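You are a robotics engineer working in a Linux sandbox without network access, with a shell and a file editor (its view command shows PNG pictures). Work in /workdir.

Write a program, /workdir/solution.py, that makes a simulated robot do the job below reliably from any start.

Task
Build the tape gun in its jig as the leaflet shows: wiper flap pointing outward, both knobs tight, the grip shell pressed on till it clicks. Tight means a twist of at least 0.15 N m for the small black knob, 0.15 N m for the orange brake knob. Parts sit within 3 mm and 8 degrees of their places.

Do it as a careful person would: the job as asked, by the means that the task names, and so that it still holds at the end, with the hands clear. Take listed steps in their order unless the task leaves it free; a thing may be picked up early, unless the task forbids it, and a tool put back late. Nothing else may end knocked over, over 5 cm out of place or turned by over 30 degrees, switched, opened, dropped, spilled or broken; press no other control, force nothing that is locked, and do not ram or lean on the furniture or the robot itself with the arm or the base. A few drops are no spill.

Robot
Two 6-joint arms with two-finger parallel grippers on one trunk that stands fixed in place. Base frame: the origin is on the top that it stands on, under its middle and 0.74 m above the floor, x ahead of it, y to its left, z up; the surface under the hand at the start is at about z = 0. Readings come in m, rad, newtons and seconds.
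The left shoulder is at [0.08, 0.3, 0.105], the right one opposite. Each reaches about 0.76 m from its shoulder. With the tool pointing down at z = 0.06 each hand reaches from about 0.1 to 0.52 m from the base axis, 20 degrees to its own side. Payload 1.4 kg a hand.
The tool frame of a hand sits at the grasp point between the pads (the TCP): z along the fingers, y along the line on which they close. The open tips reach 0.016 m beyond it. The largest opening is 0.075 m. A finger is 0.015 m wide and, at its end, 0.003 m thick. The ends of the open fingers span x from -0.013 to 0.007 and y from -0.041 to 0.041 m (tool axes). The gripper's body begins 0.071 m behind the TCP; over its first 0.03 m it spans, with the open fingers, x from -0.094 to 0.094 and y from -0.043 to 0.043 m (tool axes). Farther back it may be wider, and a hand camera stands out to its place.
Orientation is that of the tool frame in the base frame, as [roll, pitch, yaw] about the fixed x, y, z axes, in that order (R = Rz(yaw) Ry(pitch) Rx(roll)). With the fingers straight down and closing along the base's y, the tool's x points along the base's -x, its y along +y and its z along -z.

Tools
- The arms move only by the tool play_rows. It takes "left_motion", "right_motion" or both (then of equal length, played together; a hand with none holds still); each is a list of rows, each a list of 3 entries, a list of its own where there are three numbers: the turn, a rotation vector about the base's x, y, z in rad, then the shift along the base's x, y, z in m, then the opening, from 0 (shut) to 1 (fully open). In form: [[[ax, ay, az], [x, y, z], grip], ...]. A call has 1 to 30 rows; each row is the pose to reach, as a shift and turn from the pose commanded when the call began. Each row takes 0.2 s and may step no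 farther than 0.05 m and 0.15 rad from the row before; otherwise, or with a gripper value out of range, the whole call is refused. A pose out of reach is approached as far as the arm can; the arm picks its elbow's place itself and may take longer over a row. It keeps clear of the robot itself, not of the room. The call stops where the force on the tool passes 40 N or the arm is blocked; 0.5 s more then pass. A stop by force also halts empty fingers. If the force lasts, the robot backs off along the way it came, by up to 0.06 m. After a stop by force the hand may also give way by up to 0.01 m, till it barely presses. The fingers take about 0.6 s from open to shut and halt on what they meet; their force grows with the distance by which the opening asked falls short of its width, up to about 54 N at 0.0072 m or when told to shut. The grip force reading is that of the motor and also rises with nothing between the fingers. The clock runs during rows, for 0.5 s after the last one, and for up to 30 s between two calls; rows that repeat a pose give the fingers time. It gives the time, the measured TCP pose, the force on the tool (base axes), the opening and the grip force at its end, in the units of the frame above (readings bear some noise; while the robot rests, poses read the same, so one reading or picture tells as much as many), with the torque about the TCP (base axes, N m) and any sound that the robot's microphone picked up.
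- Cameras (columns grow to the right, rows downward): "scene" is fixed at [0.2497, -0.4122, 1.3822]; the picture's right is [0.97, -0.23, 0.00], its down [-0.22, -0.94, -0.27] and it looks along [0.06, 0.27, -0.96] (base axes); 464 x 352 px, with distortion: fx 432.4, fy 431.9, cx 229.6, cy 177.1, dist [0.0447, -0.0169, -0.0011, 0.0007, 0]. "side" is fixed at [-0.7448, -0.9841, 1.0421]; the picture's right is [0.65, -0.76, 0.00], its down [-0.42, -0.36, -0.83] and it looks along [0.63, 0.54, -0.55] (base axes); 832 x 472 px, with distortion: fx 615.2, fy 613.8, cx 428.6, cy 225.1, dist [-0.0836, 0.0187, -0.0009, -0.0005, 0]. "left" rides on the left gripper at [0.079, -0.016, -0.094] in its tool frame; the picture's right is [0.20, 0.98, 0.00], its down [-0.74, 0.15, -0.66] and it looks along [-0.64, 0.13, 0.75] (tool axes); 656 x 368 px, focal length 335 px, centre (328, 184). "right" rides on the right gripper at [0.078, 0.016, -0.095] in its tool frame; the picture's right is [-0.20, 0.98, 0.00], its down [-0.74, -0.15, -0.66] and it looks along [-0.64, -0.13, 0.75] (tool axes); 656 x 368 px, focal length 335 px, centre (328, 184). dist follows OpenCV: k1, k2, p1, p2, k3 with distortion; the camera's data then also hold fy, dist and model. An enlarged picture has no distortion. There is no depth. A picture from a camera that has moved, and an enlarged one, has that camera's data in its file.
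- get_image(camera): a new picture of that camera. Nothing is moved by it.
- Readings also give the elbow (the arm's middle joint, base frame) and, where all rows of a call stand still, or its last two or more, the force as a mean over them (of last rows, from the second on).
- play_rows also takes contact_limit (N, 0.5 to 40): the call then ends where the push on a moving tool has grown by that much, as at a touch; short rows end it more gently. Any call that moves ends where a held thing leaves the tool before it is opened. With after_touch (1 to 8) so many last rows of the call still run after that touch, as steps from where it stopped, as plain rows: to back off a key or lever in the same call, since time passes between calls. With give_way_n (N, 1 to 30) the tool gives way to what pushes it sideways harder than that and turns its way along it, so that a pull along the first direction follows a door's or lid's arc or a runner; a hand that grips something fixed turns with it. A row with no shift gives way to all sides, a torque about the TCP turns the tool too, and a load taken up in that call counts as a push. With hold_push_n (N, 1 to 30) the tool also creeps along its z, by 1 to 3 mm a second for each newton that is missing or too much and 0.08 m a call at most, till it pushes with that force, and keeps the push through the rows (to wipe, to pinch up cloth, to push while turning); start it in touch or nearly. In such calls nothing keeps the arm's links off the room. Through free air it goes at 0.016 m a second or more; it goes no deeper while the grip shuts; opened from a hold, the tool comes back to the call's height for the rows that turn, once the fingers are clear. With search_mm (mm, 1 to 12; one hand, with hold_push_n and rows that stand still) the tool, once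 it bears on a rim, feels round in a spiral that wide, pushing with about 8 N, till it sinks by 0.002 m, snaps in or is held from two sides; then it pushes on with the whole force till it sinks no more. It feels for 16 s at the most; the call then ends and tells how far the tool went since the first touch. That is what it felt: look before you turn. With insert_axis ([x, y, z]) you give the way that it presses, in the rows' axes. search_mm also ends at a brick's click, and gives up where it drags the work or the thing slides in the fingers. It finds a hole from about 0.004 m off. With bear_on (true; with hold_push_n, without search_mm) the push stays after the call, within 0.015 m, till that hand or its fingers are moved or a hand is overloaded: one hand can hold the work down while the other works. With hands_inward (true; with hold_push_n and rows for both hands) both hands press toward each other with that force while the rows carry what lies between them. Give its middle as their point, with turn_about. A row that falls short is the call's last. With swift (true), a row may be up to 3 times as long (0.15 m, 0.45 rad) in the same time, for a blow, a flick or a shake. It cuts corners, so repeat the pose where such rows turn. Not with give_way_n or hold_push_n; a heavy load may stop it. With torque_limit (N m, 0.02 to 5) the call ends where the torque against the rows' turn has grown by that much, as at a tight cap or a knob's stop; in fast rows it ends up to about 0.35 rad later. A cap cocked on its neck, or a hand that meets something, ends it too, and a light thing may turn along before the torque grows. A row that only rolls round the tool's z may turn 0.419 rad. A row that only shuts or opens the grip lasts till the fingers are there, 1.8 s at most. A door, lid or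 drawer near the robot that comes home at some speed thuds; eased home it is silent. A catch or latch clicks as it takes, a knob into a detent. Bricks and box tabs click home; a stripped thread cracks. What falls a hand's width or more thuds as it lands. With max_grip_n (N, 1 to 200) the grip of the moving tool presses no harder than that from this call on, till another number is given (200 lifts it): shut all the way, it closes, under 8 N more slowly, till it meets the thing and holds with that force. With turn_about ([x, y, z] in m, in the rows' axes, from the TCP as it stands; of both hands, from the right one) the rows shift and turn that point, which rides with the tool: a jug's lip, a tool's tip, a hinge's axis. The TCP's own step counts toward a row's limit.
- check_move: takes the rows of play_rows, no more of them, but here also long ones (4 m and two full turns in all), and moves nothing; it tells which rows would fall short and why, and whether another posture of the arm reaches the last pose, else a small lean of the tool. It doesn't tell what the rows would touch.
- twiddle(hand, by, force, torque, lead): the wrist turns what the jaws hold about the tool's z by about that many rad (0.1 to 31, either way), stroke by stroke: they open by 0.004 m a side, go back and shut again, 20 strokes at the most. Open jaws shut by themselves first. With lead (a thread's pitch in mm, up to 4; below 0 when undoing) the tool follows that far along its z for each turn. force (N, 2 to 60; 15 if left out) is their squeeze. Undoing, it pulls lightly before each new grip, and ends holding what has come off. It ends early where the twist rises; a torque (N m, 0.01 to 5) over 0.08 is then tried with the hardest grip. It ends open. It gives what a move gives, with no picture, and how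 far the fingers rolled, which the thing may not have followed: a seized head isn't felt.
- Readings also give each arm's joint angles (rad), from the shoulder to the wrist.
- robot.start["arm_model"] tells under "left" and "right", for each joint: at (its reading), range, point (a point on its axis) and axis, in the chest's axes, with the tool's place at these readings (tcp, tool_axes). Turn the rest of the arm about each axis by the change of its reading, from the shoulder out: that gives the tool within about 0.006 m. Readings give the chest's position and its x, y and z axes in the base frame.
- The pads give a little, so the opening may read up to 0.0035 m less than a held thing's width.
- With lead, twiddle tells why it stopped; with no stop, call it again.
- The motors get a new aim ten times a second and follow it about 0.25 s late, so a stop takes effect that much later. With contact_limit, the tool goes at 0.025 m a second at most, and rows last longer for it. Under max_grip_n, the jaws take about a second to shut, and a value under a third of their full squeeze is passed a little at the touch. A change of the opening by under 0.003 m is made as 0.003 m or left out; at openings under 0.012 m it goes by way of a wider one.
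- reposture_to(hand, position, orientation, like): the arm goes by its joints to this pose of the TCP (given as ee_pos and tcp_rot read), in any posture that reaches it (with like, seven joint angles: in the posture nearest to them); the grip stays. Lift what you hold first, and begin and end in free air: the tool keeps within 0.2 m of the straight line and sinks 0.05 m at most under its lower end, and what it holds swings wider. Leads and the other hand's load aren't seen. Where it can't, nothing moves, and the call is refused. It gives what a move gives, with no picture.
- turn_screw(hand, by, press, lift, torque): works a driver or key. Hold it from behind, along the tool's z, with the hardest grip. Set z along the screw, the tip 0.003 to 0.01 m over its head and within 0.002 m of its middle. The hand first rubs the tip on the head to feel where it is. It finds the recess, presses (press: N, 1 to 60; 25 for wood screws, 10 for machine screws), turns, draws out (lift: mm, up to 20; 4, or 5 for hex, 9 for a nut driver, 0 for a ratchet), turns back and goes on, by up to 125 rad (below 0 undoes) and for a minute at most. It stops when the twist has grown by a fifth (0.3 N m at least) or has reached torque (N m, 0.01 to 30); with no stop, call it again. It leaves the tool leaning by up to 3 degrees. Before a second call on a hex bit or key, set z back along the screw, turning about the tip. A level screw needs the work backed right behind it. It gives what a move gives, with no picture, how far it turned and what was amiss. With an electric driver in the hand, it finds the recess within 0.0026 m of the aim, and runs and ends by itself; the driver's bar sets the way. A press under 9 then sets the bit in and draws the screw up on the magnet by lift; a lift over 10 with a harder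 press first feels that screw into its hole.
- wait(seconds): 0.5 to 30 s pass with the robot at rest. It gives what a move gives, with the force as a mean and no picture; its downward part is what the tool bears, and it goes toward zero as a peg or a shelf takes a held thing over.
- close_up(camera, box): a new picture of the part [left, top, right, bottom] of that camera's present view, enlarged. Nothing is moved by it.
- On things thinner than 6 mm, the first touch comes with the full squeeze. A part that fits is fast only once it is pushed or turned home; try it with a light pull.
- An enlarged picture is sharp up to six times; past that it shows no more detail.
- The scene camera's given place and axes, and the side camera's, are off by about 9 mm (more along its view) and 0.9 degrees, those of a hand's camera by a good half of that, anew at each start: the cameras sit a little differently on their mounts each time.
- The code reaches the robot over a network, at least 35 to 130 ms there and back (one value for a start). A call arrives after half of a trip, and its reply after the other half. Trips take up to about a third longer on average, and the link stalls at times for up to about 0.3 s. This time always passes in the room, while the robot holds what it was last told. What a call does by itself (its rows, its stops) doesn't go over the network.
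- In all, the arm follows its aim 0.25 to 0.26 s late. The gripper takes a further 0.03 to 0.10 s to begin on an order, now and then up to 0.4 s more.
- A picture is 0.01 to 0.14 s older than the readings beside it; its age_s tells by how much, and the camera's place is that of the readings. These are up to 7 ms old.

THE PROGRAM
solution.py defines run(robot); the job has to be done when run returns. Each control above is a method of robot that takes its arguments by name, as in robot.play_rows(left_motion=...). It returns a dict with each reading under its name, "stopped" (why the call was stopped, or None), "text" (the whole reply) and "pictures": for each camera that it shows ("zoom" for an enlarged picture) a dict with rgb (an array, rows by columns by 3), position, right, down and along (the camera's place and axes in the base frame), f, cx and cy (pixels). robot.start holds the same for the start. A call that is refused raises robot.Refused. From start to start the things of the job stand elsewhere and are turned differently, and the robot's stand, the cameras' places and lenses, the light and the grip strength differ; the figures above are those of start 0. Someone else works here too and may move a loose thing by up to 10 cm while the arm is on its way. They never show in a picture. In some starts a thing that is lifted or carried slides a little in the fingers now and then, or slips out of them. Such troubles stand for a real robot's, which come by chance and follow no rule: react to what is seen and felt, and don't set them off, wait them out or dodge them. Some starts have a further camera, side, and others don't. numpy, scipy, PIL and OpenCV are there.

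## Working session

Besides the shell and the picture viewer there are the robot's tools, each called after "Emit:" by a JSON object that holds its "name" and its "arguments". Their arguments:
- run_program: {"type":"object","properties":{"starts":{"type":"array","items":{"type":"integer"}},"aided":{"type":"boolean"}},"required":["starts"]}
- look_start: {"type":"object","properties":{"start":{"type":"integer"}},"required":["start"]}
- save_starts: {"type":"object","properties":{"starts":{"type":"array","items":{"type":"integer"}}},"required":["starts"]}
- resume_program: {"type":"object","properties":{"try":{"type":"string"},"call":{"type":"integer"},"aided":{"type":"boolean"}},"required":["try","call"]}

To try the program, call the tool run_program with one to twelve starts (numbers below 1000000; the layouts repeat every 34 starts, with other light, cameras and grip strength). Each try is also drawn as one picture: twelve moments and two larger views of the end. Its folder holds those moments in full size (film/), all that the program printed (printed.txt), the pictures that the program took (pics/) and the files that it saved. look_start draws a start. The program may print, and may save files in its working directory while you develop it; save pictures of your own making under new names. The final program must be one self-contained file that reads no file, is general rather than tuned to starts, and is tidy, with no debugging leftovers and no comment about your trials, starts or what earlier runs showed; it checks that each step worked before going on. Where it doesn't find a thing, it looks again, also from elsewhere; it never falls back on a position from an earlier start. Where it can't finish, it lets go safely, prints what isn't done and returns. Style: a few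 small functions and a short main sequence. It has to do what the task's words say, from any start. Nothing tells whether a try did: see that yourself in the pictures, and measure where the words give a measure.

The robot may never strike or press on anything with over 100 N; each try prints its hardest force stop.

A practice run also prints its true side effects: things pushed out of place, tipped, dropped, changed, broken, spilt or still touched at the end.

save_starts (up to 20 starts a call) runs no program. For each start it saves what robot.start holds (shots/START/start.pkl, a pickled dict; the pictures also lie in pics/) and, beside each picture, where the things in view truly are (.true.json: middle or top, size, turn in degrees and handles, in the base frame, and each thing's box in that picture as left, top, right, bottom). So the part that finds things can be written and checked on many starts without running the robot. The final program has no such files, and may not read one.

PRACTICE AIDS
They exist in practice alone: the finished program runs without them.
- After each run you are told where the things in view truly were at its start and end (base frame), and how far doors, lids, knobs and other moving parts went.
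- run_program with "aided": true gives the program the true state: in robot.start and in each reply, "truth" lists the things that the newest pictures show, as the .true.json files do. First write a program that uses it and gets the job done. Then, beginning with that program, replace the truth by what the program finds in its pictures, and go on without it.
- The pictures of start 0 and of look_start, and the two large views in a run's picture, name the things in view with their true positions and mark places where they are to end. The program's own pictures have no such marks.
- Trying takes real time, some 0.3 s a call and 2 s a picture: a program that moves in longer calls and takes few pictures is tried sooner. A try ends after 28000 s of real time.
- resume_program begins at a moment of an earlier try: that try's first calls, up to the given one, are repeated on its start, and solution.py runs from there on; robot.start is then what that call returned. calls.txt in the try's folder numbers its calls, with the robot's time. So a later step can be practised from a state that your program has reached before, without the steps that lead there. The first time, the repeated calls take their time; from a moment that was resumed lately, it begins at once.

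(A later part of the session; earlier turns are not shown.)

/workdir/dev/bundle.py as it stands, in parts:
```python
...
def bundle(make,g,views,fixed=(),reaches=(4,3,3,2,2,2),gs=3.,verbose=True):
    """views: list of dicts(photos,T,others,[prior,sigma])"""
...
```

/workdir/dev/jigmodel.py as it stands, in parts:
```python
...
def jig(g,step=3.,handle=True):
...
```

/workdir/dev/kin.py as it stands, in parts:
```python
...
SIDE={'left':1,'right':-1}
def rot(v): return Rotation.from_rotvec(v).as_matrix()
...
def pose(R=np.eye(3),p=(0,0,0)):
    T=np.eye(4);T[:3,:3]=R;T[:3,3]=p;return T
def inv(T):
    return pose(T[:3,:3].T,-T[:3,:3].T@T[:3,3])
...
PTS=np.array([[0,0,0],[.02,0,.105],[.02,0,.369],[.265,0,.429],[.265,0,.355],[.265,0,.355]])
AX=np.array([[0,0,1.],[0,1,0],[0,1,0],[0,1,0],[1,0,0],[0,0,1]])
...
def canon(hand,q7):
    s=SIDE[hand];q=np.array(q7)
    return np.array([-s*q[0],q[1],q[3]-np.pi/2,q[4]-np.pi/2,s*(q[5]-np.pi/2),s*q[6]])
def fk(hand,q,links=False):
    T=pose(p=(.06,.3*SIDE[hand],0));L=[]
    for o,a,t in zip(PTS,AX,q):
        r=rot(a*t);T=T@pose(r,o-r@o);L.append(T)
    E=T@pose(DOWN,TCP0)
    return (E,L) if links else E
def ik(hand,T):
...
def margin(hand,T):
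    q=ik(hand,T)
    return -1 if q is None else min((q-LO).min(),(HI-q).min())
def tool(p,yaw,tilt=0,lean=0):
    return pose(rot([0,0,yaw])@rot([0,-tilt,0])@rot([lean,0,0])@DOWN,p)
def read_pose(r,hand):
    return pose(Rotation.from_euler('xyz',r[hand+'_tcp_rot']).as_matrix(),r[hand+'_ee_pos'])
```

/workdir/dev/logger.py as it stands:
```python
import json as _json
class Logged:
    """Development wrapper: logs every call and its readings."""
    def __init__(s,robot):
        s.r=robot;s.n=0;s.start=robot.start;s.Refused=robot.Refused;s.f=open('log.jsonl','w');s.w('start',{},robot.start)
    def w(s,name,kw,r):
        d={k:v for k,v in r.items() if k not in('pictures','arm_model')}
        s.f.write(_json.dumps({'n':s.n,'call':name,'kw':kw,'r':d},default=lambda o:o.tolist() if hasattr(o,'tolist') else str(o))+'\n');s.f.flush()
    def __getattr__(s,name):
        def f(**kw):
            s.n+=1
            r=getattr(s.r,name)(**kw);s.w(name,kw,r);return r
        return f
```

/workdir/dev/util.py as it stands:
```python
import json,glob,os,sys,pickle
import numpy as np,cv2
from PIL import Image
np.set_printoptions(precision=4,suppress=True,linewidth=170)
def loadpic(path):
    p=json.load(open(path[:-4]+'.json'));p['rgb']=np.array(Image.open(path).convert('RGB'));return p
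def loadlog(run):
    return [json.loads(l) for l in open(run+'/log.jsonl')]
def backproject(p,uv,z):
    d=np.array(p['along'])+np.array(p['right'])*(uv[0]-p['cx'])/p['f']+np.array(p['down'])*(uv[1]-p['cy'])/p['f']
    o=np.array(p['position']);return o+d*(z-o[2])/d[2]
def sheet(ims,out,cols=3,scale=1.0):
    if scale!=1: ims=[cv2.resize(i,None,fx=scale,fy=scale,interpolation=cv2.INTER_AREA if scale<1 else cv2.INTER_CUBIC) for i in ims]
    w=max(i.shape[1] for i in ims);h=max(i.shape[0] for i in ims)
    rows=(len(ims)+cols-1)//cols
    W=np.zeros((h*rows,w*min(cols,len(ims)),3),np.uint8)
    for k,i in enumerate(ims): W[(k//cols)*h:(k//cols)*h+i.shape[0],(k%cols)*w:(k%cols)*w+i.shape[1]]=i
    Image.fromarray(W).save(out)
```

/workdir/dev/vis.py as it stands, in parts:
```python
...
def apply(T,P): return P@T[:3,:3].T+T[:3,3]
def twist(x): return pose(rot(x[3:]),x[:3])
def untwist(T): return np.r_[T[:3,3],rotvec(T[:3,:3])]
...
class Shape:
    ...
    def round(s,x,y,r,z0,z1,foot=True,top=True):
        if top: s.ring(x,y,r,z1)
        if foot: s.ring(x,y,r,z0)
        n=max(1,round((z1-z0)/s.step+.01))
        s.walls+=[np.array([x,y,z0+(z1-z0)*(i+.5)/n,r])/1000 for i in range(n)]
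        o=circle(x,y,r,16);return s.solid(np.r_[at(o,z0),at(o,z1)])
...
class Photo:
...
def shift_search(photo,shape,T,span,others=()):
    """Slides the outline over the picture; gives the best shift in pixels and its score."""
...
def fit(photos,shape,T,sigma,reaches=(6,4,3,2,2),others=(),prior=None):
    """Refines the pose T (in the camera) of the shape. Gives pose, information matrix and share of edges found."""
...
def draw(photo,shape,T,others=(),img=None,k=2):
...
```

View /workdir/view/a.png

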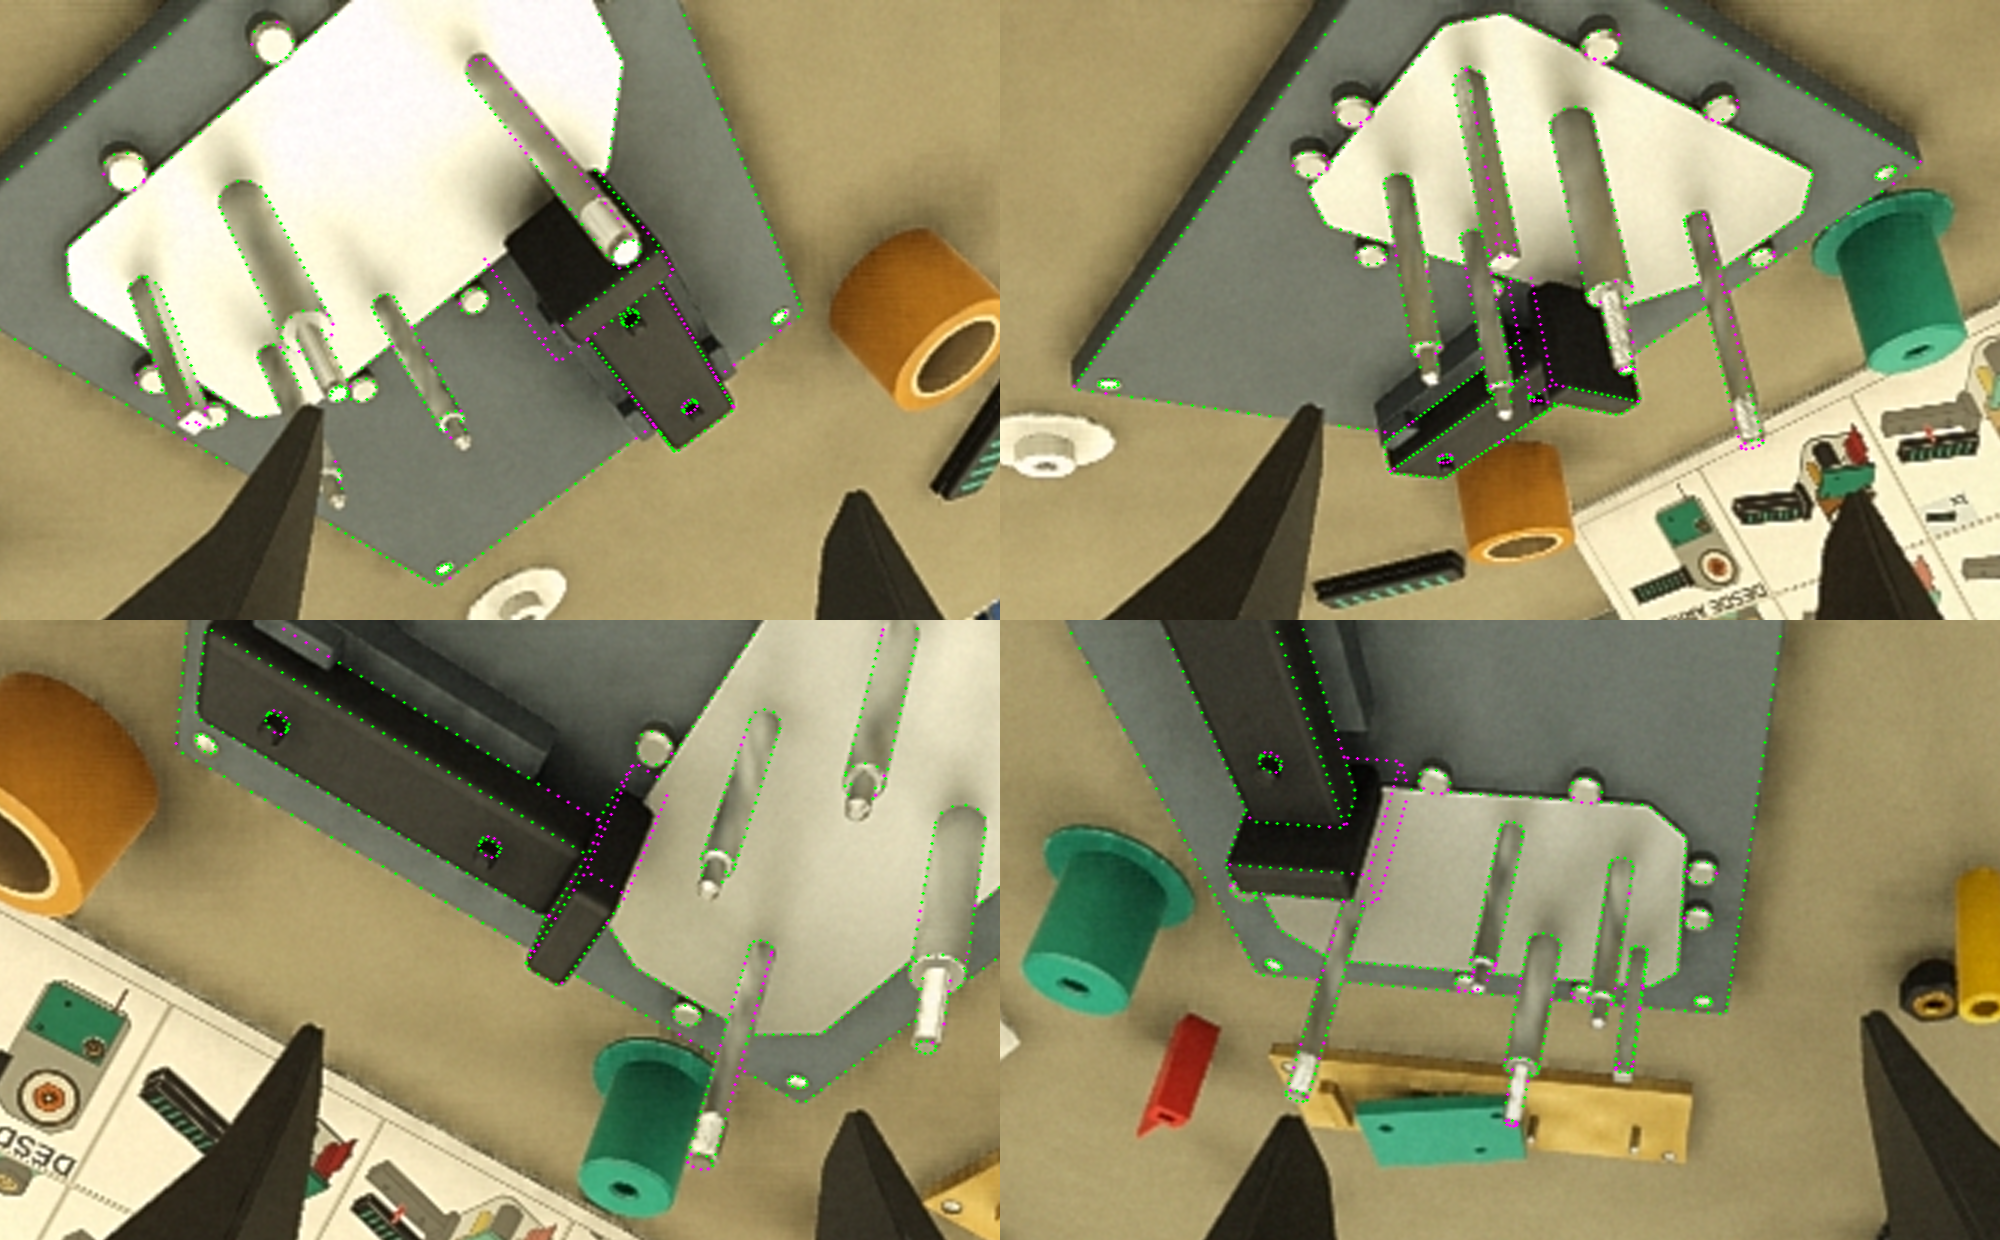

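```bash
cd /workdir; cat > dev/t.py <<'E'
import sys;sys.path.insert(0,'dev')
from util import *
from jigmodel import *
from bundle import *
out=pickle.load(open('dev/jigposes.pkl','rb'))
g,Ts=pickle.load(open('dev/jigfit.pkl','rb'))
g.update(sx=40,sy=66,sr=4,cx0=19,cx1=53,kz=44,qz=65,az2=74,tz2=86,ttz=88,str=2.6,tx=-26,ty=80,gx=-20,gy=26,bz=11.6)
S=jig(g)
views=[]
for f,(T,q,n,m) in out.items():
    ph=Photo(loadpic(f));ph.blocked=m;views.append(dict(photos=[ph],T=Ts[f],f=f))
masks={h:[v[3] for f,v in out.items() if 'start10' in f and h in f][0] for h in SIDE}
fs=sorted(glob.glob('runs/007_start10/pics/*.png'))[4:15];zv=[]
for f in fs:
    ph=Photo(loadpic(f))
    if 'zoom' not in f:
        ph.blocked=masks['left' if 'left' in f else 'right'];T=inv(ph.T)@pose(p=(.294,-.034,0))
        best=None
        for roll in (-.06,-.03,0,.03,.06):
            T1=pose(rot([0,0,roll]))@T
            d,sc=shift_search(ph,S,T1,45)
            if best is None or sc>best[0]: best=(sc,pose(rot([-d[1]/ph.f,d[0]/ph.f,0]))@T1)
        T,H,q,n=fit([ph],S,best[1],[.01]*3+[.05]*3,(10,8,6,5,4,3,3,2,2));print(f,q)
        zv.append(dict(photos=[ph],T=T,f=f,k=1.5));base=ph
    else:
        k=ph.f/base.f;M=np.array([[k,0,ph.c[0]-k*base.c[0]],[0,k,ph.c[1]-k*base.c[1]]])
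        ph.blocked=cv2.warpAffine(base.blocked,M,tuple(ph.size));zv[-1]['photos'].append(ph)
        a=cv2.warpAffine(base.rgb,M,tuple(ph.size),flags=cv2.INTER_CUBIC).astype(np.float32).mean(2);b=cv2.GaussianBlur(ph.rgb.astype(np.float32).mean(2),(0,0),k*.6)
        w=np.eye(2,3,dtype=np.float32);cv2.findTransformECC(a,b,w,cv2.MOTION_TRANSLATION);print('zoom',k,w[:,2]/k)
g,sd=bundle(jig,g,views+zv*4,fixed=('pz','tx','ty','gx','gy'),reaches=(4,4,3,3,3,2,2,2,2),verbose=False) if 0 else bundle(jig,g,views+zv,fixed=('pz','tx','ty','gx','gy'),reaches=(4,4,3,3,3,2,2,2,2),verbose=False)
print(', '.join(f'{k}={v:.2f}' for k,v in g.items()))
pickle.dump((g,{v['f']:v['T'] for v in views+zv}),open('dev/jigfit2.pkl','wb'))
S=jig(g,1.5)
sheet([draw(p,S,v['T'],k=1)[::-1,::-1] for v in zv for p in v['photos'][1:]][:6],'view/a.png',3)
E
time python3 dev/t.py
```

```text
runs/007_start10/pics/004_left.png 0.7757004435158011
zoom 2.7219235364396654 [ 0.2719 -0.4935]
zoom 6.571087216248507 [ 0.1359 -0.3581]
runs/007_start10/pics/010_left.png 0.7512935480717851
zoom 2.6860812425328553 [-0.0096 -0.1392]
zoom 5.466248506571087 [ 0.0455 -0.0505]
runs/007_start10/pics/015_right.png 0.5823103235812923
zoom 3.008960573476702 [0.0466 0.0301]
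runs/007_start10/pics/020_right.png 0.6704761952931433
zoom 2.9283154121863797 [ 0.0187 -0.0182]
zoom 6.690561529271206 [-0.0658 -0.0528]
bx0=-93.37, bx1=95.32, by0=-115.36, by1=118.59, bz=11.47, pz=15.00, px1=73.91, py1=99.92, py0=12.01, a0=83.85, a1=39.23, a2=55.93, a3=-61.91, a4=24.04, a5=90.07, a6=-64.09, a7=57.87, sx=41.06, sy=66.01, sr=3.86, sz=92.00, sz0=82.00, tx=-26.00, ty=80.00, tr=5.86, tz=66.86, tr2=2.95, tz2=86.00, qx=-60.01, qy=79.94, qr=2.76, qz=66.84, ax=-53.98, ay=37.94, ar=3.70, az=66.48, ar2=2.30, az2=74.00, gx=-20.00, gy=26.00, p0x=79.31, p0y=61.99, p1x=5.79, p1y=105.62, p2x=-39.19, p2y=105.69, p3x=0.70, p3y=6.62, p4x=-44.22, p4y=6.48, p5x=-79.67, p5y=58.18, p6x=-79.54, p6y=36.17, pr=4.62, pr2=3.60, pt=17.86, w0=-84.17, w1=85.56, w2=-106.00, w3=109.95, wr=3.17, wz=12.47, hx0=21.88, hx1=49.73, hy0=-98.74, hz0=25.64, hz1=38.93, cx0=18.86, cx1=53.02, cy0=4.76, cy1=16.12, cz=55.07, kx=36.46, k1=-18.16, k2=-78.22, kz=44.67, kr=2.84, str=2.98, ttr=1.96, ttz=88.30
real	0m35.188s
user	0m57.243s
sys	0m1.090s
```

View /workdir/view/a.png

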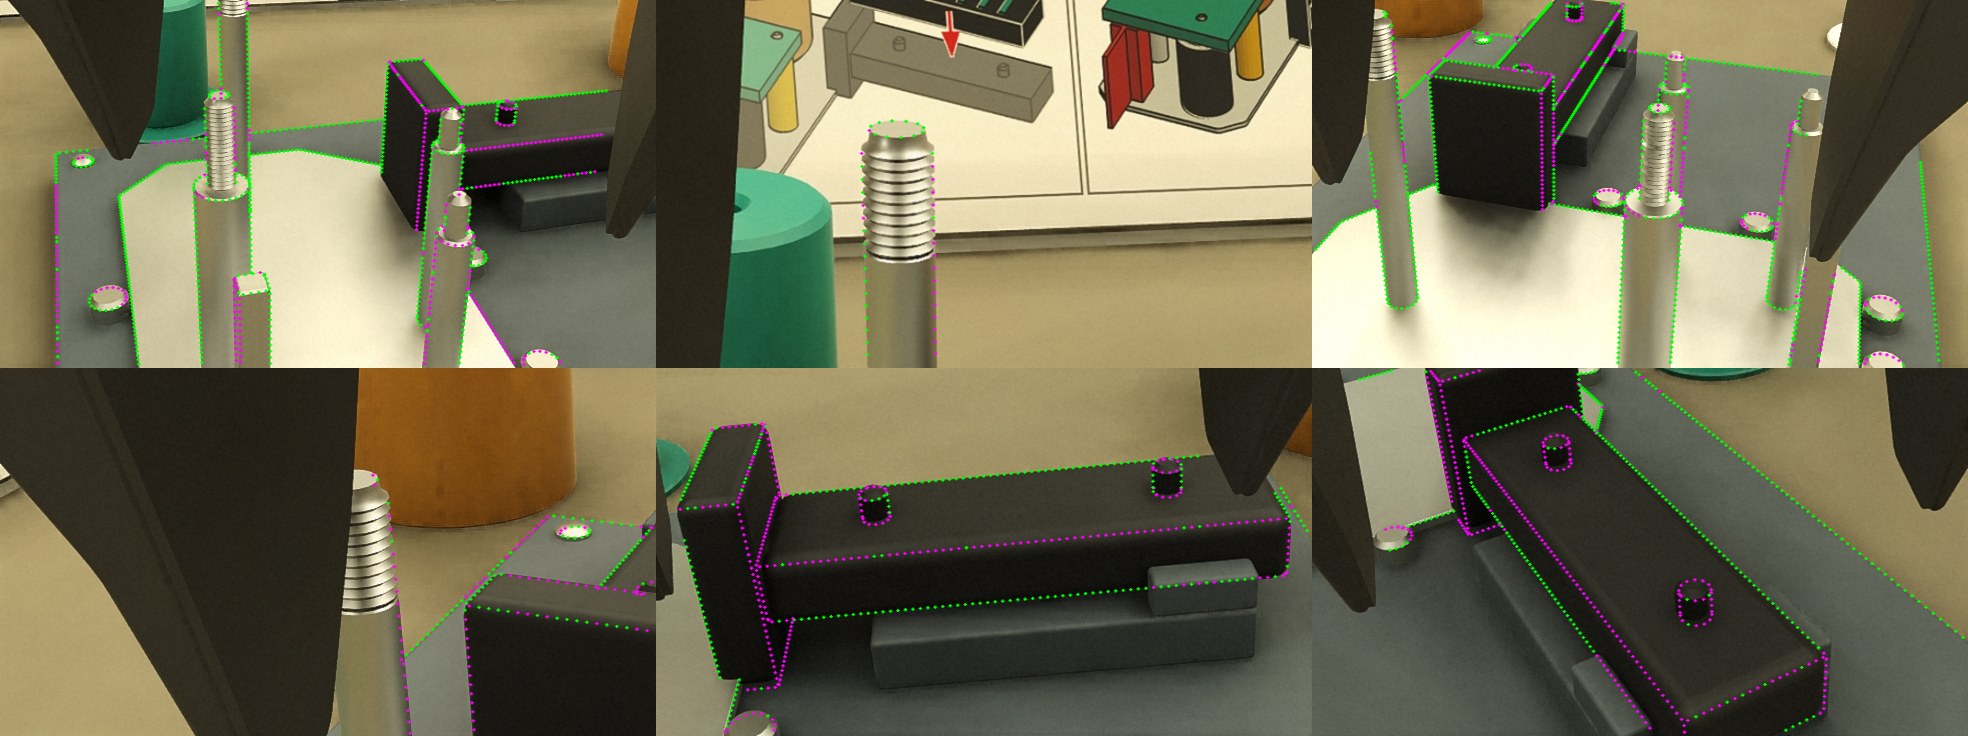

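```bash
cd /workdir; cat > dev/kincal.py <<'E'
import sys;sys.path.insert(0,'dev')
from util import *
from vis import *
from scipy.optimize import least_squares
g,Ts=pickle.load(open('dev/jigfit2.pkl','rb'))
D={}
for run,c in (('runs/006_start10',(.294,-.034,0)),('runs/006_start1',(.344,.016,0))):
    log=loadlog(run)
    for hand in SIDE:
        L=[]
        for e in log:
            if e['call']=='get_image' and e['kw']['camera']==hand:
                f=f"{run}/pics/{e['n']:03d}_{hand}.png";r=log[e['n']-1]['r']
                p=json.load(open(f[:-4]+'.json'));U,_,V=np.linalg.svd(np.array([p['right'],p['down'],p['along']]).T);C=pose(U@V,p['position'])
                T=read_pose(r,hand)
                tgt=pose(Rotation.from_euler('xyz',log[e['n']-1]['kw']['orientation']).as_matrix(),log[e['n']-1]['kw']['position'])
                L.append(dict(q=canon(hand,r[hand+'_joint angles']),T=T,C=C,true=pose(p=c)@inv(Ts[f]),tgt=tgt))
        D[run,hand]=L
def torques(hand,q):
    E,L=fk(hand,q,True)
    coms=[(1,[.02,0,.24],1.2),(2,[.14,0,.42],.95),(3,[.28,0,.38],.45),(4,[.265,0,.33],.35),(5,[.26,0,.27],.6)]
    t=np.zeros(6)
    for i in range(1,6):
        o=apply(L[i],PTS[i]);a=L[i][:3,:3]@AX[i]
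        t[i]=sum(a@np.cross(apply(L[j],np.array(c))-o,[0,0,-9.81*m]) for j,c,m in coms if j>=i)
    return t
if __name__=='__main__':
  for (run,hand),L in D.items():
    M=np.array([untwist(inv(l['T'])@l['C']) for l in L]);print(run,hand,'mount',M.mean(0),M.std(0))
    Mn=twist(M.mean(0))
    e=np.array([untwist(inv(l['tgt'])@l['T']) for l in L]);print(' reading-target',e.mean(0),e.std(0))
    for l in L: l['q2']=ik(hand,l['C']@inv(Mn));l['tau']=torques(hand,l['q2'])
    print(' q2-q',np.std([l['q2']-l['q'] for l in L],0))
    for name in ('off','off+k','off+k+sign','off+k+sign+base'):
        def res(x):
            out=[]
            for l in L:
                dq=x[6:12].copy()
                if 'k' in name: dq+=x[12:18]*l['tau']
                if 'sign' in name: dq+=x[18:24]*np.tanh(l['tau']/.03)
                T=fk(hand,l['q2']+dq)@Mn@twist(x[:6])
                if 'base' in name: T=twist(x[24:30])@T
                out.append(untwist(inv(l['true'])@T)*[1e3,1e3,1e3,200,200,200])
            return np.r_[np.ravel(out),x*np.r_[[100]*3,[60]*3,[10]*24]]
        s=least_squares(res,np.zeros(30));r=s.fun[:-30].reshape(-1,6)
        print(' ',name,r.std(0).round(2),'mount',(s.x[:6]*[1e3,1e3,1e3,57.3,57.3,57.3]).round(1),'off',(s.x[6:12]*57.3).round(1),'k',(s.x[13:18]*57.3).round(2),'b',(s.x[19:24]*57.3).round(2),(s.x[24:]*[1e3,1e3,1e3,57.3,57.3,57.3]).round(1) if 'base' in name else '')
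E
time python3 dev/kincal.py
```

```text
Traceback (most recent call last):
  File "/workdir/dev/kincal.py", line 14, in <module>
    p=json.load(open(f[:-4]+'.json'));U,_,V=np.linalg.svd(np.array([p['right'],p['down'],p['along']]).T);C=pose(U@V,p['position'])
                ~~~~^^^^^^^^^^^^^^^^
FileNotFoundError: [Errno 2] No such file or directory: 'runs/006_start10/pics/006_left.json'

real	0m0.582s
user	0m0.653s
sys	0m0.052s
```

```bash
cd /workdir; ls runs/006_start10/pics | head -24 | tr '\n' ' '; head -12 runs/006_start10/calls.txt; cat runs/006_start10/printed.txt | head -5; python3 -c "
import json
for l in open('runs/006_start10/log.jsonl').readlines()[:9]:
    e=json.loads(l);print(e['n'],e['call'])"
```

```text
000_left.json 000_left.png 000_right.json 000_right.png 000_scene.json 000_scene.png 000_side.json 000_side.png 004_left.json 004_left.png 007_left.json 007_left.png 009_left.json 009_left.png 011_left.json 011_left.png 013_left.json 013_left.png 016_left.json 016_left.png 018_left.json 018_left.png 020_left.json 020_left.png 1 1.3 s reposture_to
2 2.6 s reposture_to
3 4.2 s reposture_to
4 4.2 s get_image
5 5.2 s reposture_to
6 5.2 s get_image
7 6.3 s reposture_to
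8 6.3 s get_image
9 7.7 s reposture_to
10 7.7 s get_image
11 8.9 s reposture_to
12 9.0 s get_image
0 start
1 reposture_to
2 reposture_to
3 reposture_to
4 get_image
5 reposture_to
6 get_image
7 reposture_to
8 get_image
```

```bash
cd /workdir; python3 - <<'E'
s=open('dev/util.py').read()
s=s.replace("""    return [json.loads(l) for l in open(run+'/log.jsonl')]
""","""    log=[json.loads(l) for l in open(run+'/log.jsonl')]
    fs=sorted((f for f in glob.glob(run+'/pics/*.png') if not os.path.basename(f).startswith('000')),key=lambda f:int(os.path.basename(f).split('_')[0]))
    for e,f in zip([e for e in log if e['call'] in('get_image','close_up')],fs): e['file']=f
    return log
""")
open('dev/util.py','w').write(s)
s=open('dev/kincal.py').read()
s=s.replace("""f=f"{run}/pics/{e['n']:03d}_{hand}.png";r=log[e['n']-1]['r']""","""f=e['file'];k=log.index(e)-1;r=log[k]['r']""").replace("log[e['n']-1]","log[k]")
open('dev/kincal.py','w').write(s)
E
time python3 dev/kincal.py
```

```text
runs/006_start10 left mount [ 0.0781 -0.0163 -0.095  -0.5994 -0.4877  1.304 ] [0.0004 0.0003 0.0002 0.001  0.0009 0.0012]
 reading-target [ 0.0002  0.0002  0.     -0.0003  0.0004  0.0019] [0.0007 0.001  0.0009 0.0045 0.0043 0.0034]
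 q2-q [0.0013 0.0013 0.0016 0.0012 0.0011 0.0012]
  off [1.   1.19 1.27 0.83 0.87 0.83] mount [ -2.5  -1.5 -11.4  -0.4   0.5   0.4] off [-2.  -0.3  0.9 -1.7  2.8  1.5] k [0. 0. 0. 0. 0.] b [0. 0. 0. 0. 0.] 
  off+k [1.01 1.16 1.14 0.85 0.87 0.83] mount [ -2.5  -1.7 -11.   -0.4   0.5   0.4] off [-2.  -0.5  2.4 -1.9  2.8  1.5] k [ 0.04 -0.32  0.56  0.08 -0.27] b [0. 0. 0. 0. 0.] 
  off+k+sign [1.   1.14 1.15 0.8  0.91 0.81] mount [ -2.5  -1.7 -10.9  -0.4   0.5   0.4] off [-2.  -0.3  1.2 -0.9  2.8  1.5] k [ 0.04 -0.32  0.54 -1.27 -0.21] b [-0.27  1.21 -0.93  0.17 -0.  ] 
  off+k+sign+base [0.46 0.42 0.38 0.29 0.44 0.42] mount [-2.3 -3.7 -9.1 -0.4  0.5  0.5] off [-0.3 -0.   0.2 -0.9  1.7  0.5] k [0.04 0.01 0.33 0.31 0.03] b [-0.    0.17 -0.9   0.07  0.05] [-5.3  0.2  0.   0.3 -0.7 -0.2]
runs/006_start10 right mount [ 0.0781  0.0163 -0.0959 -0.5153 -0.6325  1.6898] [0.0003 0.0004 0.0002 0.0013 0.0011 0.0012]
 reading-target [-0.0001  0.0002  0.0001 -0.     -0.0001  0.0021] [0.001  0.001  0.0009 0.0041 0.0042 0.0036]
 q2-q [0.0017 0.0012 0.0016 0.0011 0.0014 0.0015]
  off [1.13 1.1  1.03 0.95 0.82 0.71] mount [ 0.8  0.1 -0.8  0.6  0.1  0.1] off [ 0.7 -0.4  1.2 -1.1 -0.5 -2.2] k [0. 0. 0. 0. 0.] b [0. 0. 0. 0. 0.] 
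  off+k [1.11 0.97 0.84 0.96 0.8  0.73] mount [ 0.8 -0.3 -0.2  0.6  0.1  0.1] off [ 0.7 -0.7  2.9 -1.3 -0.5 -2.2] k [ 0.06 -0.35  0.63  0.15  4.28] b [0. 0. 0. 0. 0.] 
  off+k+sign [1.1  0.96 0.82 0.94 0.78 0.75] mount [ 0.8 -0.4 -0.2  0.6  0.1  0.1] off [ 0.7 -0.3  1.5 -0.6 -0.5 -2.2] k [ 0.05 -0.38  0.65 -1.53 -0.02] b [-0.33  1.48 -0.62  0.22  0.23] 
  off+k+sign+base [0.64 0.44 0.28 0.31 0.39 0.36] mount [ 0.2 -1.8  1.5  0.6  0.1  0.1] off [-0.   0.3 -0.5 -0.2  0.7 -1.8] k [ 0.    0.14  0.19 -0.45  0.14] b [ 0.32 -0.53 -0.2   0.13  0.06] [-0.4 -3.9 -4.8 -0.5 -1.  -0.1]
runs/006_start1 left mount [ 0.078  -0.0158 -0.095  -0.5996 -0.4873  1.3039] [0.0005 0.0003 0.0002 0.0012 0.0008 0.0008]
 reading-target [-0.      0.0002 -0.0002 -0.0004 -0.0012  0.0023] [0.0006 0.0009 0.0007 0.0054 0.0039 0.0033]
 q2-q [0.0011 0.0009 0.0019 0.0009 0.0008 0.001 ]
  off [0.89 1.34 1.1  0.39 0.56 0.47] mount [-2.  -1.2  5.6  0.3  0.   0. ] off [-1.2  1.1 -1.2  1.4  4.2  1.1] k [0. 0. 0. 0. 0.] b [0. 0. 0. 0. 0.] 
  off+k [0.85 0.9  0.75 0.46 0.63 0.48] mount [-2.  -1.7  6.   0.4  0.   0. ] off [-1.2  1.3 -6.7  1.9  4.2  1.1] k [-0.03  1.04 -0.69 -0.31 -0.56] b [0. 0. 0. 0. 0.] 
  off+k+sign [0.85 0.89 0.75 0.46 0.63 0.48] mount [-2.  -1.8  6.   0.4  0.   0. ] off [-1.2  0.6 -3.4  0.9  4.2  1.1] k [-0.03  1.05 -0.7  -0.14  0.01] b [ 0.65 -3.37  0.94 -0.02 -0.03] 
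  off+k+sign+base [0.45 0.46 0.44 0.27 0.38 0.35] mount [-1.8 -0.7  4.6  0.3 -0.  -0. ] off [-0.4  0.2 -0.1  0.5  3.8  1. ] k [ 0.04  0.1   0.25  0.65 -0.  ] b [ 0.16 -0.05  0.53  0.02  0.03] [ 4.1 -4.7  0.5 -0.2 -0.9 -0.5]
runs/006_start1 right mount [ 0.0774  0.0166 -0.0957 -0.5158 -0.6327  1.6896] [0.0007 0.0007 0.0003 0.0011 0.0014 0.0011]
 reading-target [-0.0003  0.      0.0002 -0.0006  0.0005  0.0032] [0.0009 0.0009 0.001  0.0044 0.0041 0.0037]
 q2-q [0.0016 0.0019 0.003  0.0018 0.0008 0.0016]
  off [0.68 1.   0.78 0.44 0.61 0.53] mount [ 2.4  2.8  4.2 -0.5  0.4  0.4] off [ 0.4 -0.4  1.1 -0.6 -1.2 -1.9] k [0. 0. 0. 0. 0.] b [0. 0. 0. 0. 0.] 
  off+k [0.67 0.82 0.64 0.45 0.61 0.49] mount [ 2.4  2.4  4.8 -0.5  0.4  0.4] off [ 0.4 -0.7  3.1 -0.9 -1.2 -1.9] k [ 0.04 -0.4   0.72  0.36  3.25] b [0. 0. 0. 0. 0.] 
  off+k+sign [0.67 0.82 0.64 0.45 0.61 0.48] mount [ 2.4  2.3  4.8 -0.5  0.4  0.4] off [ 0.4 -0.4  1.6 -0.4 -1.2 -1.9] k [ 0.04 -0.42  0.73 -0.23 -0.03] b [-0.36  1.56 -0.44  0.08  0.17] 
  off+k+sign+base [0.56 0.56 0.39 0.29 0.45 0.33] mount [ 2.   2.7  4.5 -0.5  0.4  0.4] off [ 0.1 -0.1 -0.1 -0.1 -0.5 -1.9] k [ 0.   -0.    0.32 -0.47  0.06] b [-0.09 -0.13 -0.05  0.03 -0.01] [-0.8 -4.  -6.9 -0.8 -0.3  0. ]
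real	0m13.289s
user	0m13.368s
sys	0m0.076s
```

```bash
cd /workdir; cat > dev/exp3.py <<'E'
def rpy(T): return Rotation.from_matrix(T[:3,:3]).as_euler('xyz').tolist()
def run(robot):
    robot=Logged(robot)
    fc=np.array([.294,-.034,0])
    def go(hand,T): return robot.reposture_to(hand=hand,position=T[:3,3].tolist(),orientation=rpy(T))
    go('right',tool([.25,-.38,.17],-.4,.3))
    # small moves
    go('left',tool(fc+[-.04,.06,.12],-.8,.1))
    for i in range(3):
        robot.wait(seconds=.5);robot.get_image(camera='left')
    for ax in range(3):
        for d in [1,1,1,1,-1,-1,-1,-1,-1,-1,.5,.5,.5,.5,.5,.5,3,-3]:
            v=[0,0,0];v[ax]=d/1000
            robot.play_rows(left_motion=[[[0,0,0],v,1]]*2)
            robot.get_image(camera='left')
    # look at the left gripper from the right camera
    T=tool([.33,-.13,.13],np.pi/2,np.radians(48))
    go('left',tool([.30,.2,.15],0,0))
    T=tool([.27,-.08,.20],np.pi/2-.3,np.radians(40));print(margin('right',T))
    go('right',T)
    for yaw in (0,-np.pi/2,.9):
        T=tool([.31,.1,.125],yaw,0);print(margin('left',T))
        go('left',T);robot.wait(seconds=.5)
        pic=robot.get_image(camera='right')['pictures']['right']
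        robot.close_up(camera='right',box=[208,60,448,290])
        robot.close_up(camera='side',box=[380,90,540,260])
E
cat dev/kin.py dev/logger.py dev/exp3.py > solution.py
```

```text
(no output)
```

Emit:
{"name": "run_program", "arguments": {"starts": [10]}}

```text
start 10: the program ran to its end; ended at 74 s after 133 calls; force stops 0; side effects: none; picture: runs/008_start10/film.png
truly, at the start (base frame, m): pressure roller middle [0.463, 0.324, 0.025], turned -163.0 degrees; guide roller middle [0.126, 0.015, 0.025], turned 43.0 degrees; tape wiper middle [0.453, 0.156, 0.025], turned -135.0 degrees; roller cover middle [0.329, 0.194, 0.019], turned -91.0 degrees; tape hub middle [0.432, 0.045, 0.026], turned 23.0 degrees; small tape roll middle [0.429, -0.188, 0.024], turned -99.0 degrees; retaining disc middle [0.21, -0.217, 0.007], turned 167.0 degrees; small black knob middle [0.128, 0.061, 0.008], turned 51.0 degrees; orange brake knob middle [0.467, -0.258, 0.008], turned -146.0 degrees; grip shell middle [0.467, -0.371, 0.008], turned 141.0 degrees; tape gun frame middle [0.294, -0.034, 0.053], turned 0.0 degrees; tape gun leaflet middle [0.629, -0.045, 0.133], turned -93.0 degrees
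truly, at the end (base frame, m): pressure roller middle [0.463, 0.324, 0.025], turned -163.0 degrees; guide roller middle [0.126, 0.015, 0.025], turned 43.0 degrees; tape wiper middle [0.453, 0.156, 0.025], turned -135.0 degrees; roller cover middle [0.329, 0.194, 0.019], turned -91.0 degrees; tape hub middle [0.432, 0.045, 0.026], turned 23.0 degrees; small tape roll middle [0.429, -0.188, 0.024], turned -99.0 degrees; retaining disc middle [0.21, -0.217, 0.007], turned 167.0 degrees; small black knob middle [0.128, 0.061, 0.008], turned 51.0 degrees; orange brake knob middle [0.467, -0.258, 0.008], turned -146.0 degrees; grip shell middle [0.467, -0.371, 0.008], turned 141.0 degrees; tape gun frame middle [0.294, -0.034, 0.053], turned 0.0 degrees; tape gun leaflet middle [0.629, -0.045, 0.133], turned -93.0 degrees
0.5872541275815537
0.16645993906059067
0.17446321468976603
0.20071063464979613
```

```bash
cd /workdir; cat > dev/t.py <<'E'
import sys;sys.path.insert(0,'dev')
from util import *
from jigmodel import *
out=pickle.load(open('dev/jigposes.pkl','rb'))
g,Ts=pickle.load(open('dev/jigfit2.pkl','rb'));S=jig(g)
m=[v[3] for f,v in out.items() if 'start10' in f and 'left' in f][0]
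log=loadlog('runs/008_start10');T=None;cmd=np.zeros(3);first=None
for k,e in enumerate(log):
    if e['call']=='play_rows': cmd=cmd+e['kw']['left_motion'][-1][1]
    if e['call']=='get_image' and e['kw']['camera']=='left':
        ph=Photo(loadpic(e['file']));ph.blocked=m
        if T is None:
            T0=inv(ph.T)@pose(p=(.294,-.034,0));best=None
            for roll in (-.06,-.03,0,.03,.06):
                T1=pose(rot([0,0,roll]))@T0
                d,sc=shift_search(ph,S,T1,45)
                if best is None or sc>best[0]: best=(sc,pose(rot([-d[1]/ph.f,d[0]/ph.f,0]))@T1)
            T=best[1]
        T,H,q,n=fit([ph],S,T,[.01]*3+[.05]*3,(10,8,6,5,4,3,3,2,2))
        r=log[k-1]['r'];R=read_pose(r,'left');Mn=twist(np.array([.0781,-.0163,-.095,-.5994,-.4877,1.304]))
        true=inv(T)@inv(Mn);cam=ph.T@inv(Mn)
        if first is None: first=(true,R,cam)
        f=lambda v:' '.join(f'{x*1000:5.1f}' for x in v)
        print('cmd',f(cmd),'| read',f(R[:3,3]-first[1][:3,3]),'| cam',f(cam[:3,3]-first[2][:3,3]),'| true',f(true[:3,3]-first[0][:3,3]),'| F',r['left_force'])
fs=[e['file'] for e in log if 'file' in e][-9:]
sheet([loadpic(f)['rgb'][::-1,::-1] if i%3<2 else loadpic(f)['rgb'][:,150:700] for i,f in enumerate(fs)],'view/a.png',3)
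E
python3 dev/t.py
```

```text
cmd   0.0   0.0   0.0 | read   0.0   0.0   0.0 | cam   0.0   0.0   0.0 | true   0.0   0.0   0.0 | F [0.6, 0.0, -0.3]
cmd   0.0   0.0   0.0 | read   0.1   0.1   0.1 | cam   0.0   0.0  -0.0 | true  -0.0   0.0  -0.0 | F [-0.2, 0.0, 0.4]
cmd   0.0   0.0   0.0 | read   0.1   0.1   0.1 | cam   0.0   0.0   0.0 | true   0.0   0.0   0.1 | F [0.0, 0.1, -0.3]
cmd   1.0   0.0   0.0 | read   0.5  -0.1   0.4 | cam   0.4  -0.1   0.3 | true   0.2  -0.2   0.4 | F [-1.2, 0.7, -0.2]
cmd   2.0   0.0   0.0 | read   1.1   0.5   1.0 | cam   1.1   0.5   0.7 | true   0.7   0.4   1.1 | F [-0.4, -1.1, -0.2]
cmd   3.0   0.0   0.0 | read   2.3  -0.2   2.1 | cam   2.6   0.1   1.4 | true   1.9  -0.2   2.0 | F [-0.8, 0.5, -1.2]
cmd   4.0   0.0   0.0 | read   2.7   0.1   2.1 | cam   3.0   0.3   1.4 | true   2.3   0.0   2.1 | F [-1.0, 0.5, -0.1]
cmd   3.0   0.0   0.0 | read   2.8   0.1   2.1 | cam   3.0   0.3   1.4 | true   2.4   0.1   2.1 | F [-0.3, 0.7, 0.2]
cmd   2.0   0.0   0.0 | read   2.0  -0.3   2.2 | cam   2.5   0.0   1.5 | true   2.3   0.1   2.1 | F [-0.2, -0.4, -0.4]
cmd   1.0   0.0   0.0 | read   2.2  -0.2   2.2 | cam   2.5   0.1   1.5 | true   2.4   0.1   2.0 | F [-0.5, 0.7, -0.3]
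cmd   0.0   0.0   0.0 | read   1.3   0.6   1.0 | cam   1.4   0.6   1.0 | true   1.8   0.8   1.1 | F [2.0, -1.1, 0.1]
cmd  -1.0   0.0   0.0 | read  -0.5   1.6  -0.6 | cam  -0.5   1.7  -0.7 | true   0.6   2.5  -0.5 | F [0.6, -0.8, 1.4]
cmd  -2.0   0.0   0.0 | read  -1.2   1.3  -0.2 | cam  -1.2   1.4  -0.5 | true  -0.3   2.2  -0.3 | F [0.4, -0.7, 0.3]
cmd  -1.5   0.0   0.0 | read  -1.4   1.5   0.0 | cam  -1.4   1.7  -0.3 | true  -0.5   2.3  -0.2 | F [1.0, 0.7, 0.6]
cmd  -1.0   0.0   0.0 | read  -1.1   1.4   0.1 | cam  -1.1   1.5  -0.2 | true  -0.4   2.2  -0.0 | F [0.2, 0.1, -1.2]
cmd  -0.5   0.0   0.0 | read  -0.8   2.0   0.3 | cam  -0.8   1.9  -0.0 | true  -0.4   2.2  -0.0 | F [2.7, -4.2, 1.2]
cmd   0.0   0.0   0.0 | read  -1.2   1.7   0.1 | cam  -0.9   1.8  -0.2 | true  -0.4   2.2  -0.0 | F [0.3, -0.6, 0.2]
cmd   0.5   0.0   0.0 | read  -1.2   1.7   0.1 | cam  -0.9   1.8  -0.2 | true  -0.4   2.2   0.0 | F [1.0, -0.5, 0.7]
cmd   1.0   0.0   0.0 | read  -0.6   2.1   0.1 | cam  -0.5   2.5  -0.5 | true  -0.3   2.2   0.0 | F [-0.1, -0.7, -0.5]
cmd   4.0   0.0   0.0 | read   1.6   1.6   1.5 | cam   1.7   1.5   1.2 | true   1.2   1.5   1.6 | F [-1.0, -0.2, -0.6]
cmd   1.0   0.0   0.0 | read   0.9   0.9   1.5 | cam   0.0   0.6   1.1 | true   1.2   1.4   1.7 | F [-0.3, -0.2, -0.3]
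cmd   1.0   1.0   0.0 | read   0.9   1.4   1.3 | cam   0.5   1.3   0.8 | true   1.0   1.7   1.3 | F [1.0, -0.7, 0.2]
cmd   1.0   2.0   0.0 | read   0.4   2.3   0.4 | cam   0.4   2.4   0.2 | true   0.6   2.4   0.6 | F [1.0, -1.4, 1.1]
cmd   1.0   3.0   0.0 | read   0.6   2.4   0.4 | cam   0.6   2.5   0.3 | true   0.6   2.4   0.6 | F [0.5, -0.8, 0.1]
cmd   1.0   4.0   0.0 | read   0.4   4.8   0.4 | cam   0.0   4.9  -0.3 | true  -0.2   4.6   0.2 | F [0.9, -1.1, 0.8]
cmd   1.0   3.0   0.0 | read   0.4   4.8   0.4 | cam   0.0   4.8  -0.3 | true  -0.1   4.6   0.2 | F [0.3, -0.9, 0.1]
cmd   1.0   2.0   0.0 | read   0.2   4.5   0.7 | cam  -0.1   4.6   0.0 | true   0.0   4.4   0.5 | F [0.4, -0.7, 0.5]
cmd   1.0   1.0   0.0 | read   0.1   3.1   1.4 | cam   0.2   3.4   1.2 | true   0.6   3.6   1.4 | F [1.6, -2.6, 0.2]
cmd   1.0   0.0   0.0 | read   0.6   2.4   2.1 | cam   0.4   2.5   1.6 | true   1.0   2.9   2.2 | F [-0.2, 0.9, -0.4]
cmd   1.0  -1.0   0.0 | read   0.6   2.4   2.1 | cam   0.4   2.5   1.7 | true   1.1   2.9   2.3 | F [-1.0, -0.3, -0.7]
cmd   1.0  -2.0   0.0 | read   0.8   0.6   2.6 | cam   0.7   1.0   2.4 | true   1.8   1.5   2.8 | F [-0.6, 0.4, 0.0]
cmd   1.0  -1.5   0.0 | read   1.0   0.7   2.3 | cam   0.9   1.0   2.1 | true   1.8   1.4   2.5 | F [-0.4, 0.8, -1.0]
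cmd   1.0  -1.0   0.0 | read   0.8   0.5   2.4 | cam   0.7   0.8   2.1 | true   1.8   1.4   2.5 | F [-0.7, 0.5, 0.1]
cmd   1.0  -0.5   0.0 | read   0.8   0.7   2.4 | cam   0.9   1.2   2.0 | true   1.8   1.4   2.3 | F [1.5, -1.8, -0.3]
cmd   1.0   0.0   0.0 | read   0.8   1.8   1.2 | cam   0.8   1.9   0.7 | true   1.2   2.2   1.3 | F [0.1, -0.4, 0.3]
cmd   1.0   0.5   0.0 | read   0.9   2.1   1.3 | cam   1.0   2.2   0.7 | true   1.1   2.4   1.3 | F [0.1, 0.8, 0.0]
cmd   1.0   1.0   0.0 | read   0.9   2.1   1.3 | cam   1.0   2.2   0.7 | true   1.1   2.4   1.3 | F [-0.2, -0.2, -0.3]
cmd   1.0   4.0   0.0 | read   0.2   4.0   0.8 | cam   0.1   4.4   0.4 | true   0.1   4.2   0.7 | F [0.5, -1.9, 1.2]
cmd   1.0   1.0   0.0 | read  -0.3   3.6   0.7 | cam  -0.4   3.9   0.4 | true   0.0   4.1   0.7 | F [-0.8, 0.0, -0.8]
cmd   1.0   1.0   1.0 | read   0.5   3.0   2.5 | cam   0.4   3.1   2.0 | true   0.8   3.1   2.6 | F [0.0, -0.4, -1.0]
cmd   1.0   1.0   2.0 | read   0.5   2.9   2.4 | cam   0.5   3.0   2.0 | true   0.8   3.1   2.7 | F [0.4, 1.1, 0.0]
cmd   1.0   1.0   3.0 | read   1.0   2.9   4.3 | cam   0.7   3.1   3.8 | true   0.8   3.0   4.4 | F [-0.8, 0.8, -0.7]
cmd   1.0   1.0   4.0 | read   1.6   2.7   6.3 | cam   0.9   2.6   5.9 | true   1.2   2.6   6.3 | F [1.0, -1.4, 1.3]
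cmd   1.0   1.0   3.0 | read   0.9   2.1   6.0 | cam   0.8   2.5   5.8 | true   1.1   2.7   6.2 | F [0.8, -1.1, 0.9]
cmd   1.0   1.0   2.0 | read   0.2   2.1   5.6 | cam   0.3   2.3   5.3 | true   1.0   2.8   5.8 | F [-1.5, 1.1, -0.7]
cmd   1.0   1.0   1.0 | read   0.8   2.5   4.9 | cam   0.7   2.8   4.6 | true   1.0   2.9   5.1 | F [0.5, 0.2, 0.3]
cmd   1.0   1.0   0.0 | read   1.0   2.8   3.6 | cam   0.8   2.9   3.4 | true   1.0   3.0   4.0 | F [-0.7, 0.3, 0.3]
cmd   1.0   1.0  -1.0 | read   0.9   2.5   3.5 | cam   0.7   2.6   3.3 | true   1.0   2.9   3.8 | F [-0.7, -1.5, 0.4]
cmd   1.0   1.0  -2.0 | read   0.0   2.6   0.8 | cam   0.3   2.9   0.4 | true   0.8   3.3   1.0 | F [-1.3, 1.9, -0.1]
cmd   1.0   1.0  -1.5 | read   0.5   2.9   0.8 | cam   0.5   3.0   0.4 | true   0.8   3.3   1.0 | F [-0.6, -0.3, 0.1]
cmd   1.0   1.0  -1.0 | read   0.8   2.3   1.7 | cam   0.7   2.6   1.5 | true   1.2   2.8   1.9 | F [-1.1, 0.9, -1.7]
cmd   1.0   1.0  -0.5 | read   0.8   2.3   1.7 | cam   0.7   2.6   1.5 | true   1.2   2.8   1.9 | F [-0.4, 0.1, -0.5]
cmd   1.0   1.0   0.0 | read   0.8   2.3   1.7 | cam   0.7   2.5   1.5 | true   1.2   2.7   2.0 | F [-0.8, 0.6, -0.4]
cmd   1.0   1.0   0.5 | read   0.8   2.3   1.7 | cam   0.7   2.5   1.5 | true   1.2   2.7   2.0 | F [-0.3, 0.4, -0.3]
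cmd   1.0   1.0   1.0 | read   0.6   2.8   1.9 | cam   0.5   3.0   1.7 | true   0.9   3.1   2.2 | F [-0.7, 1.6, 0.1]
cmd   1.0   1.0   4.0 | read   0.7   3.1   3.6 | cam   0.4   3.3   3.3 | true   0.8   3.3   3.7 | F [-0.6, 0.8, -0.1]
cmd   1.0   1.0   1.0 | read   0.6   2.9   3.4 | cam   0.5   3.1   3.1 | true   0.8   3.2   3.7 | F [0.5, 0.2, 0.4]
```

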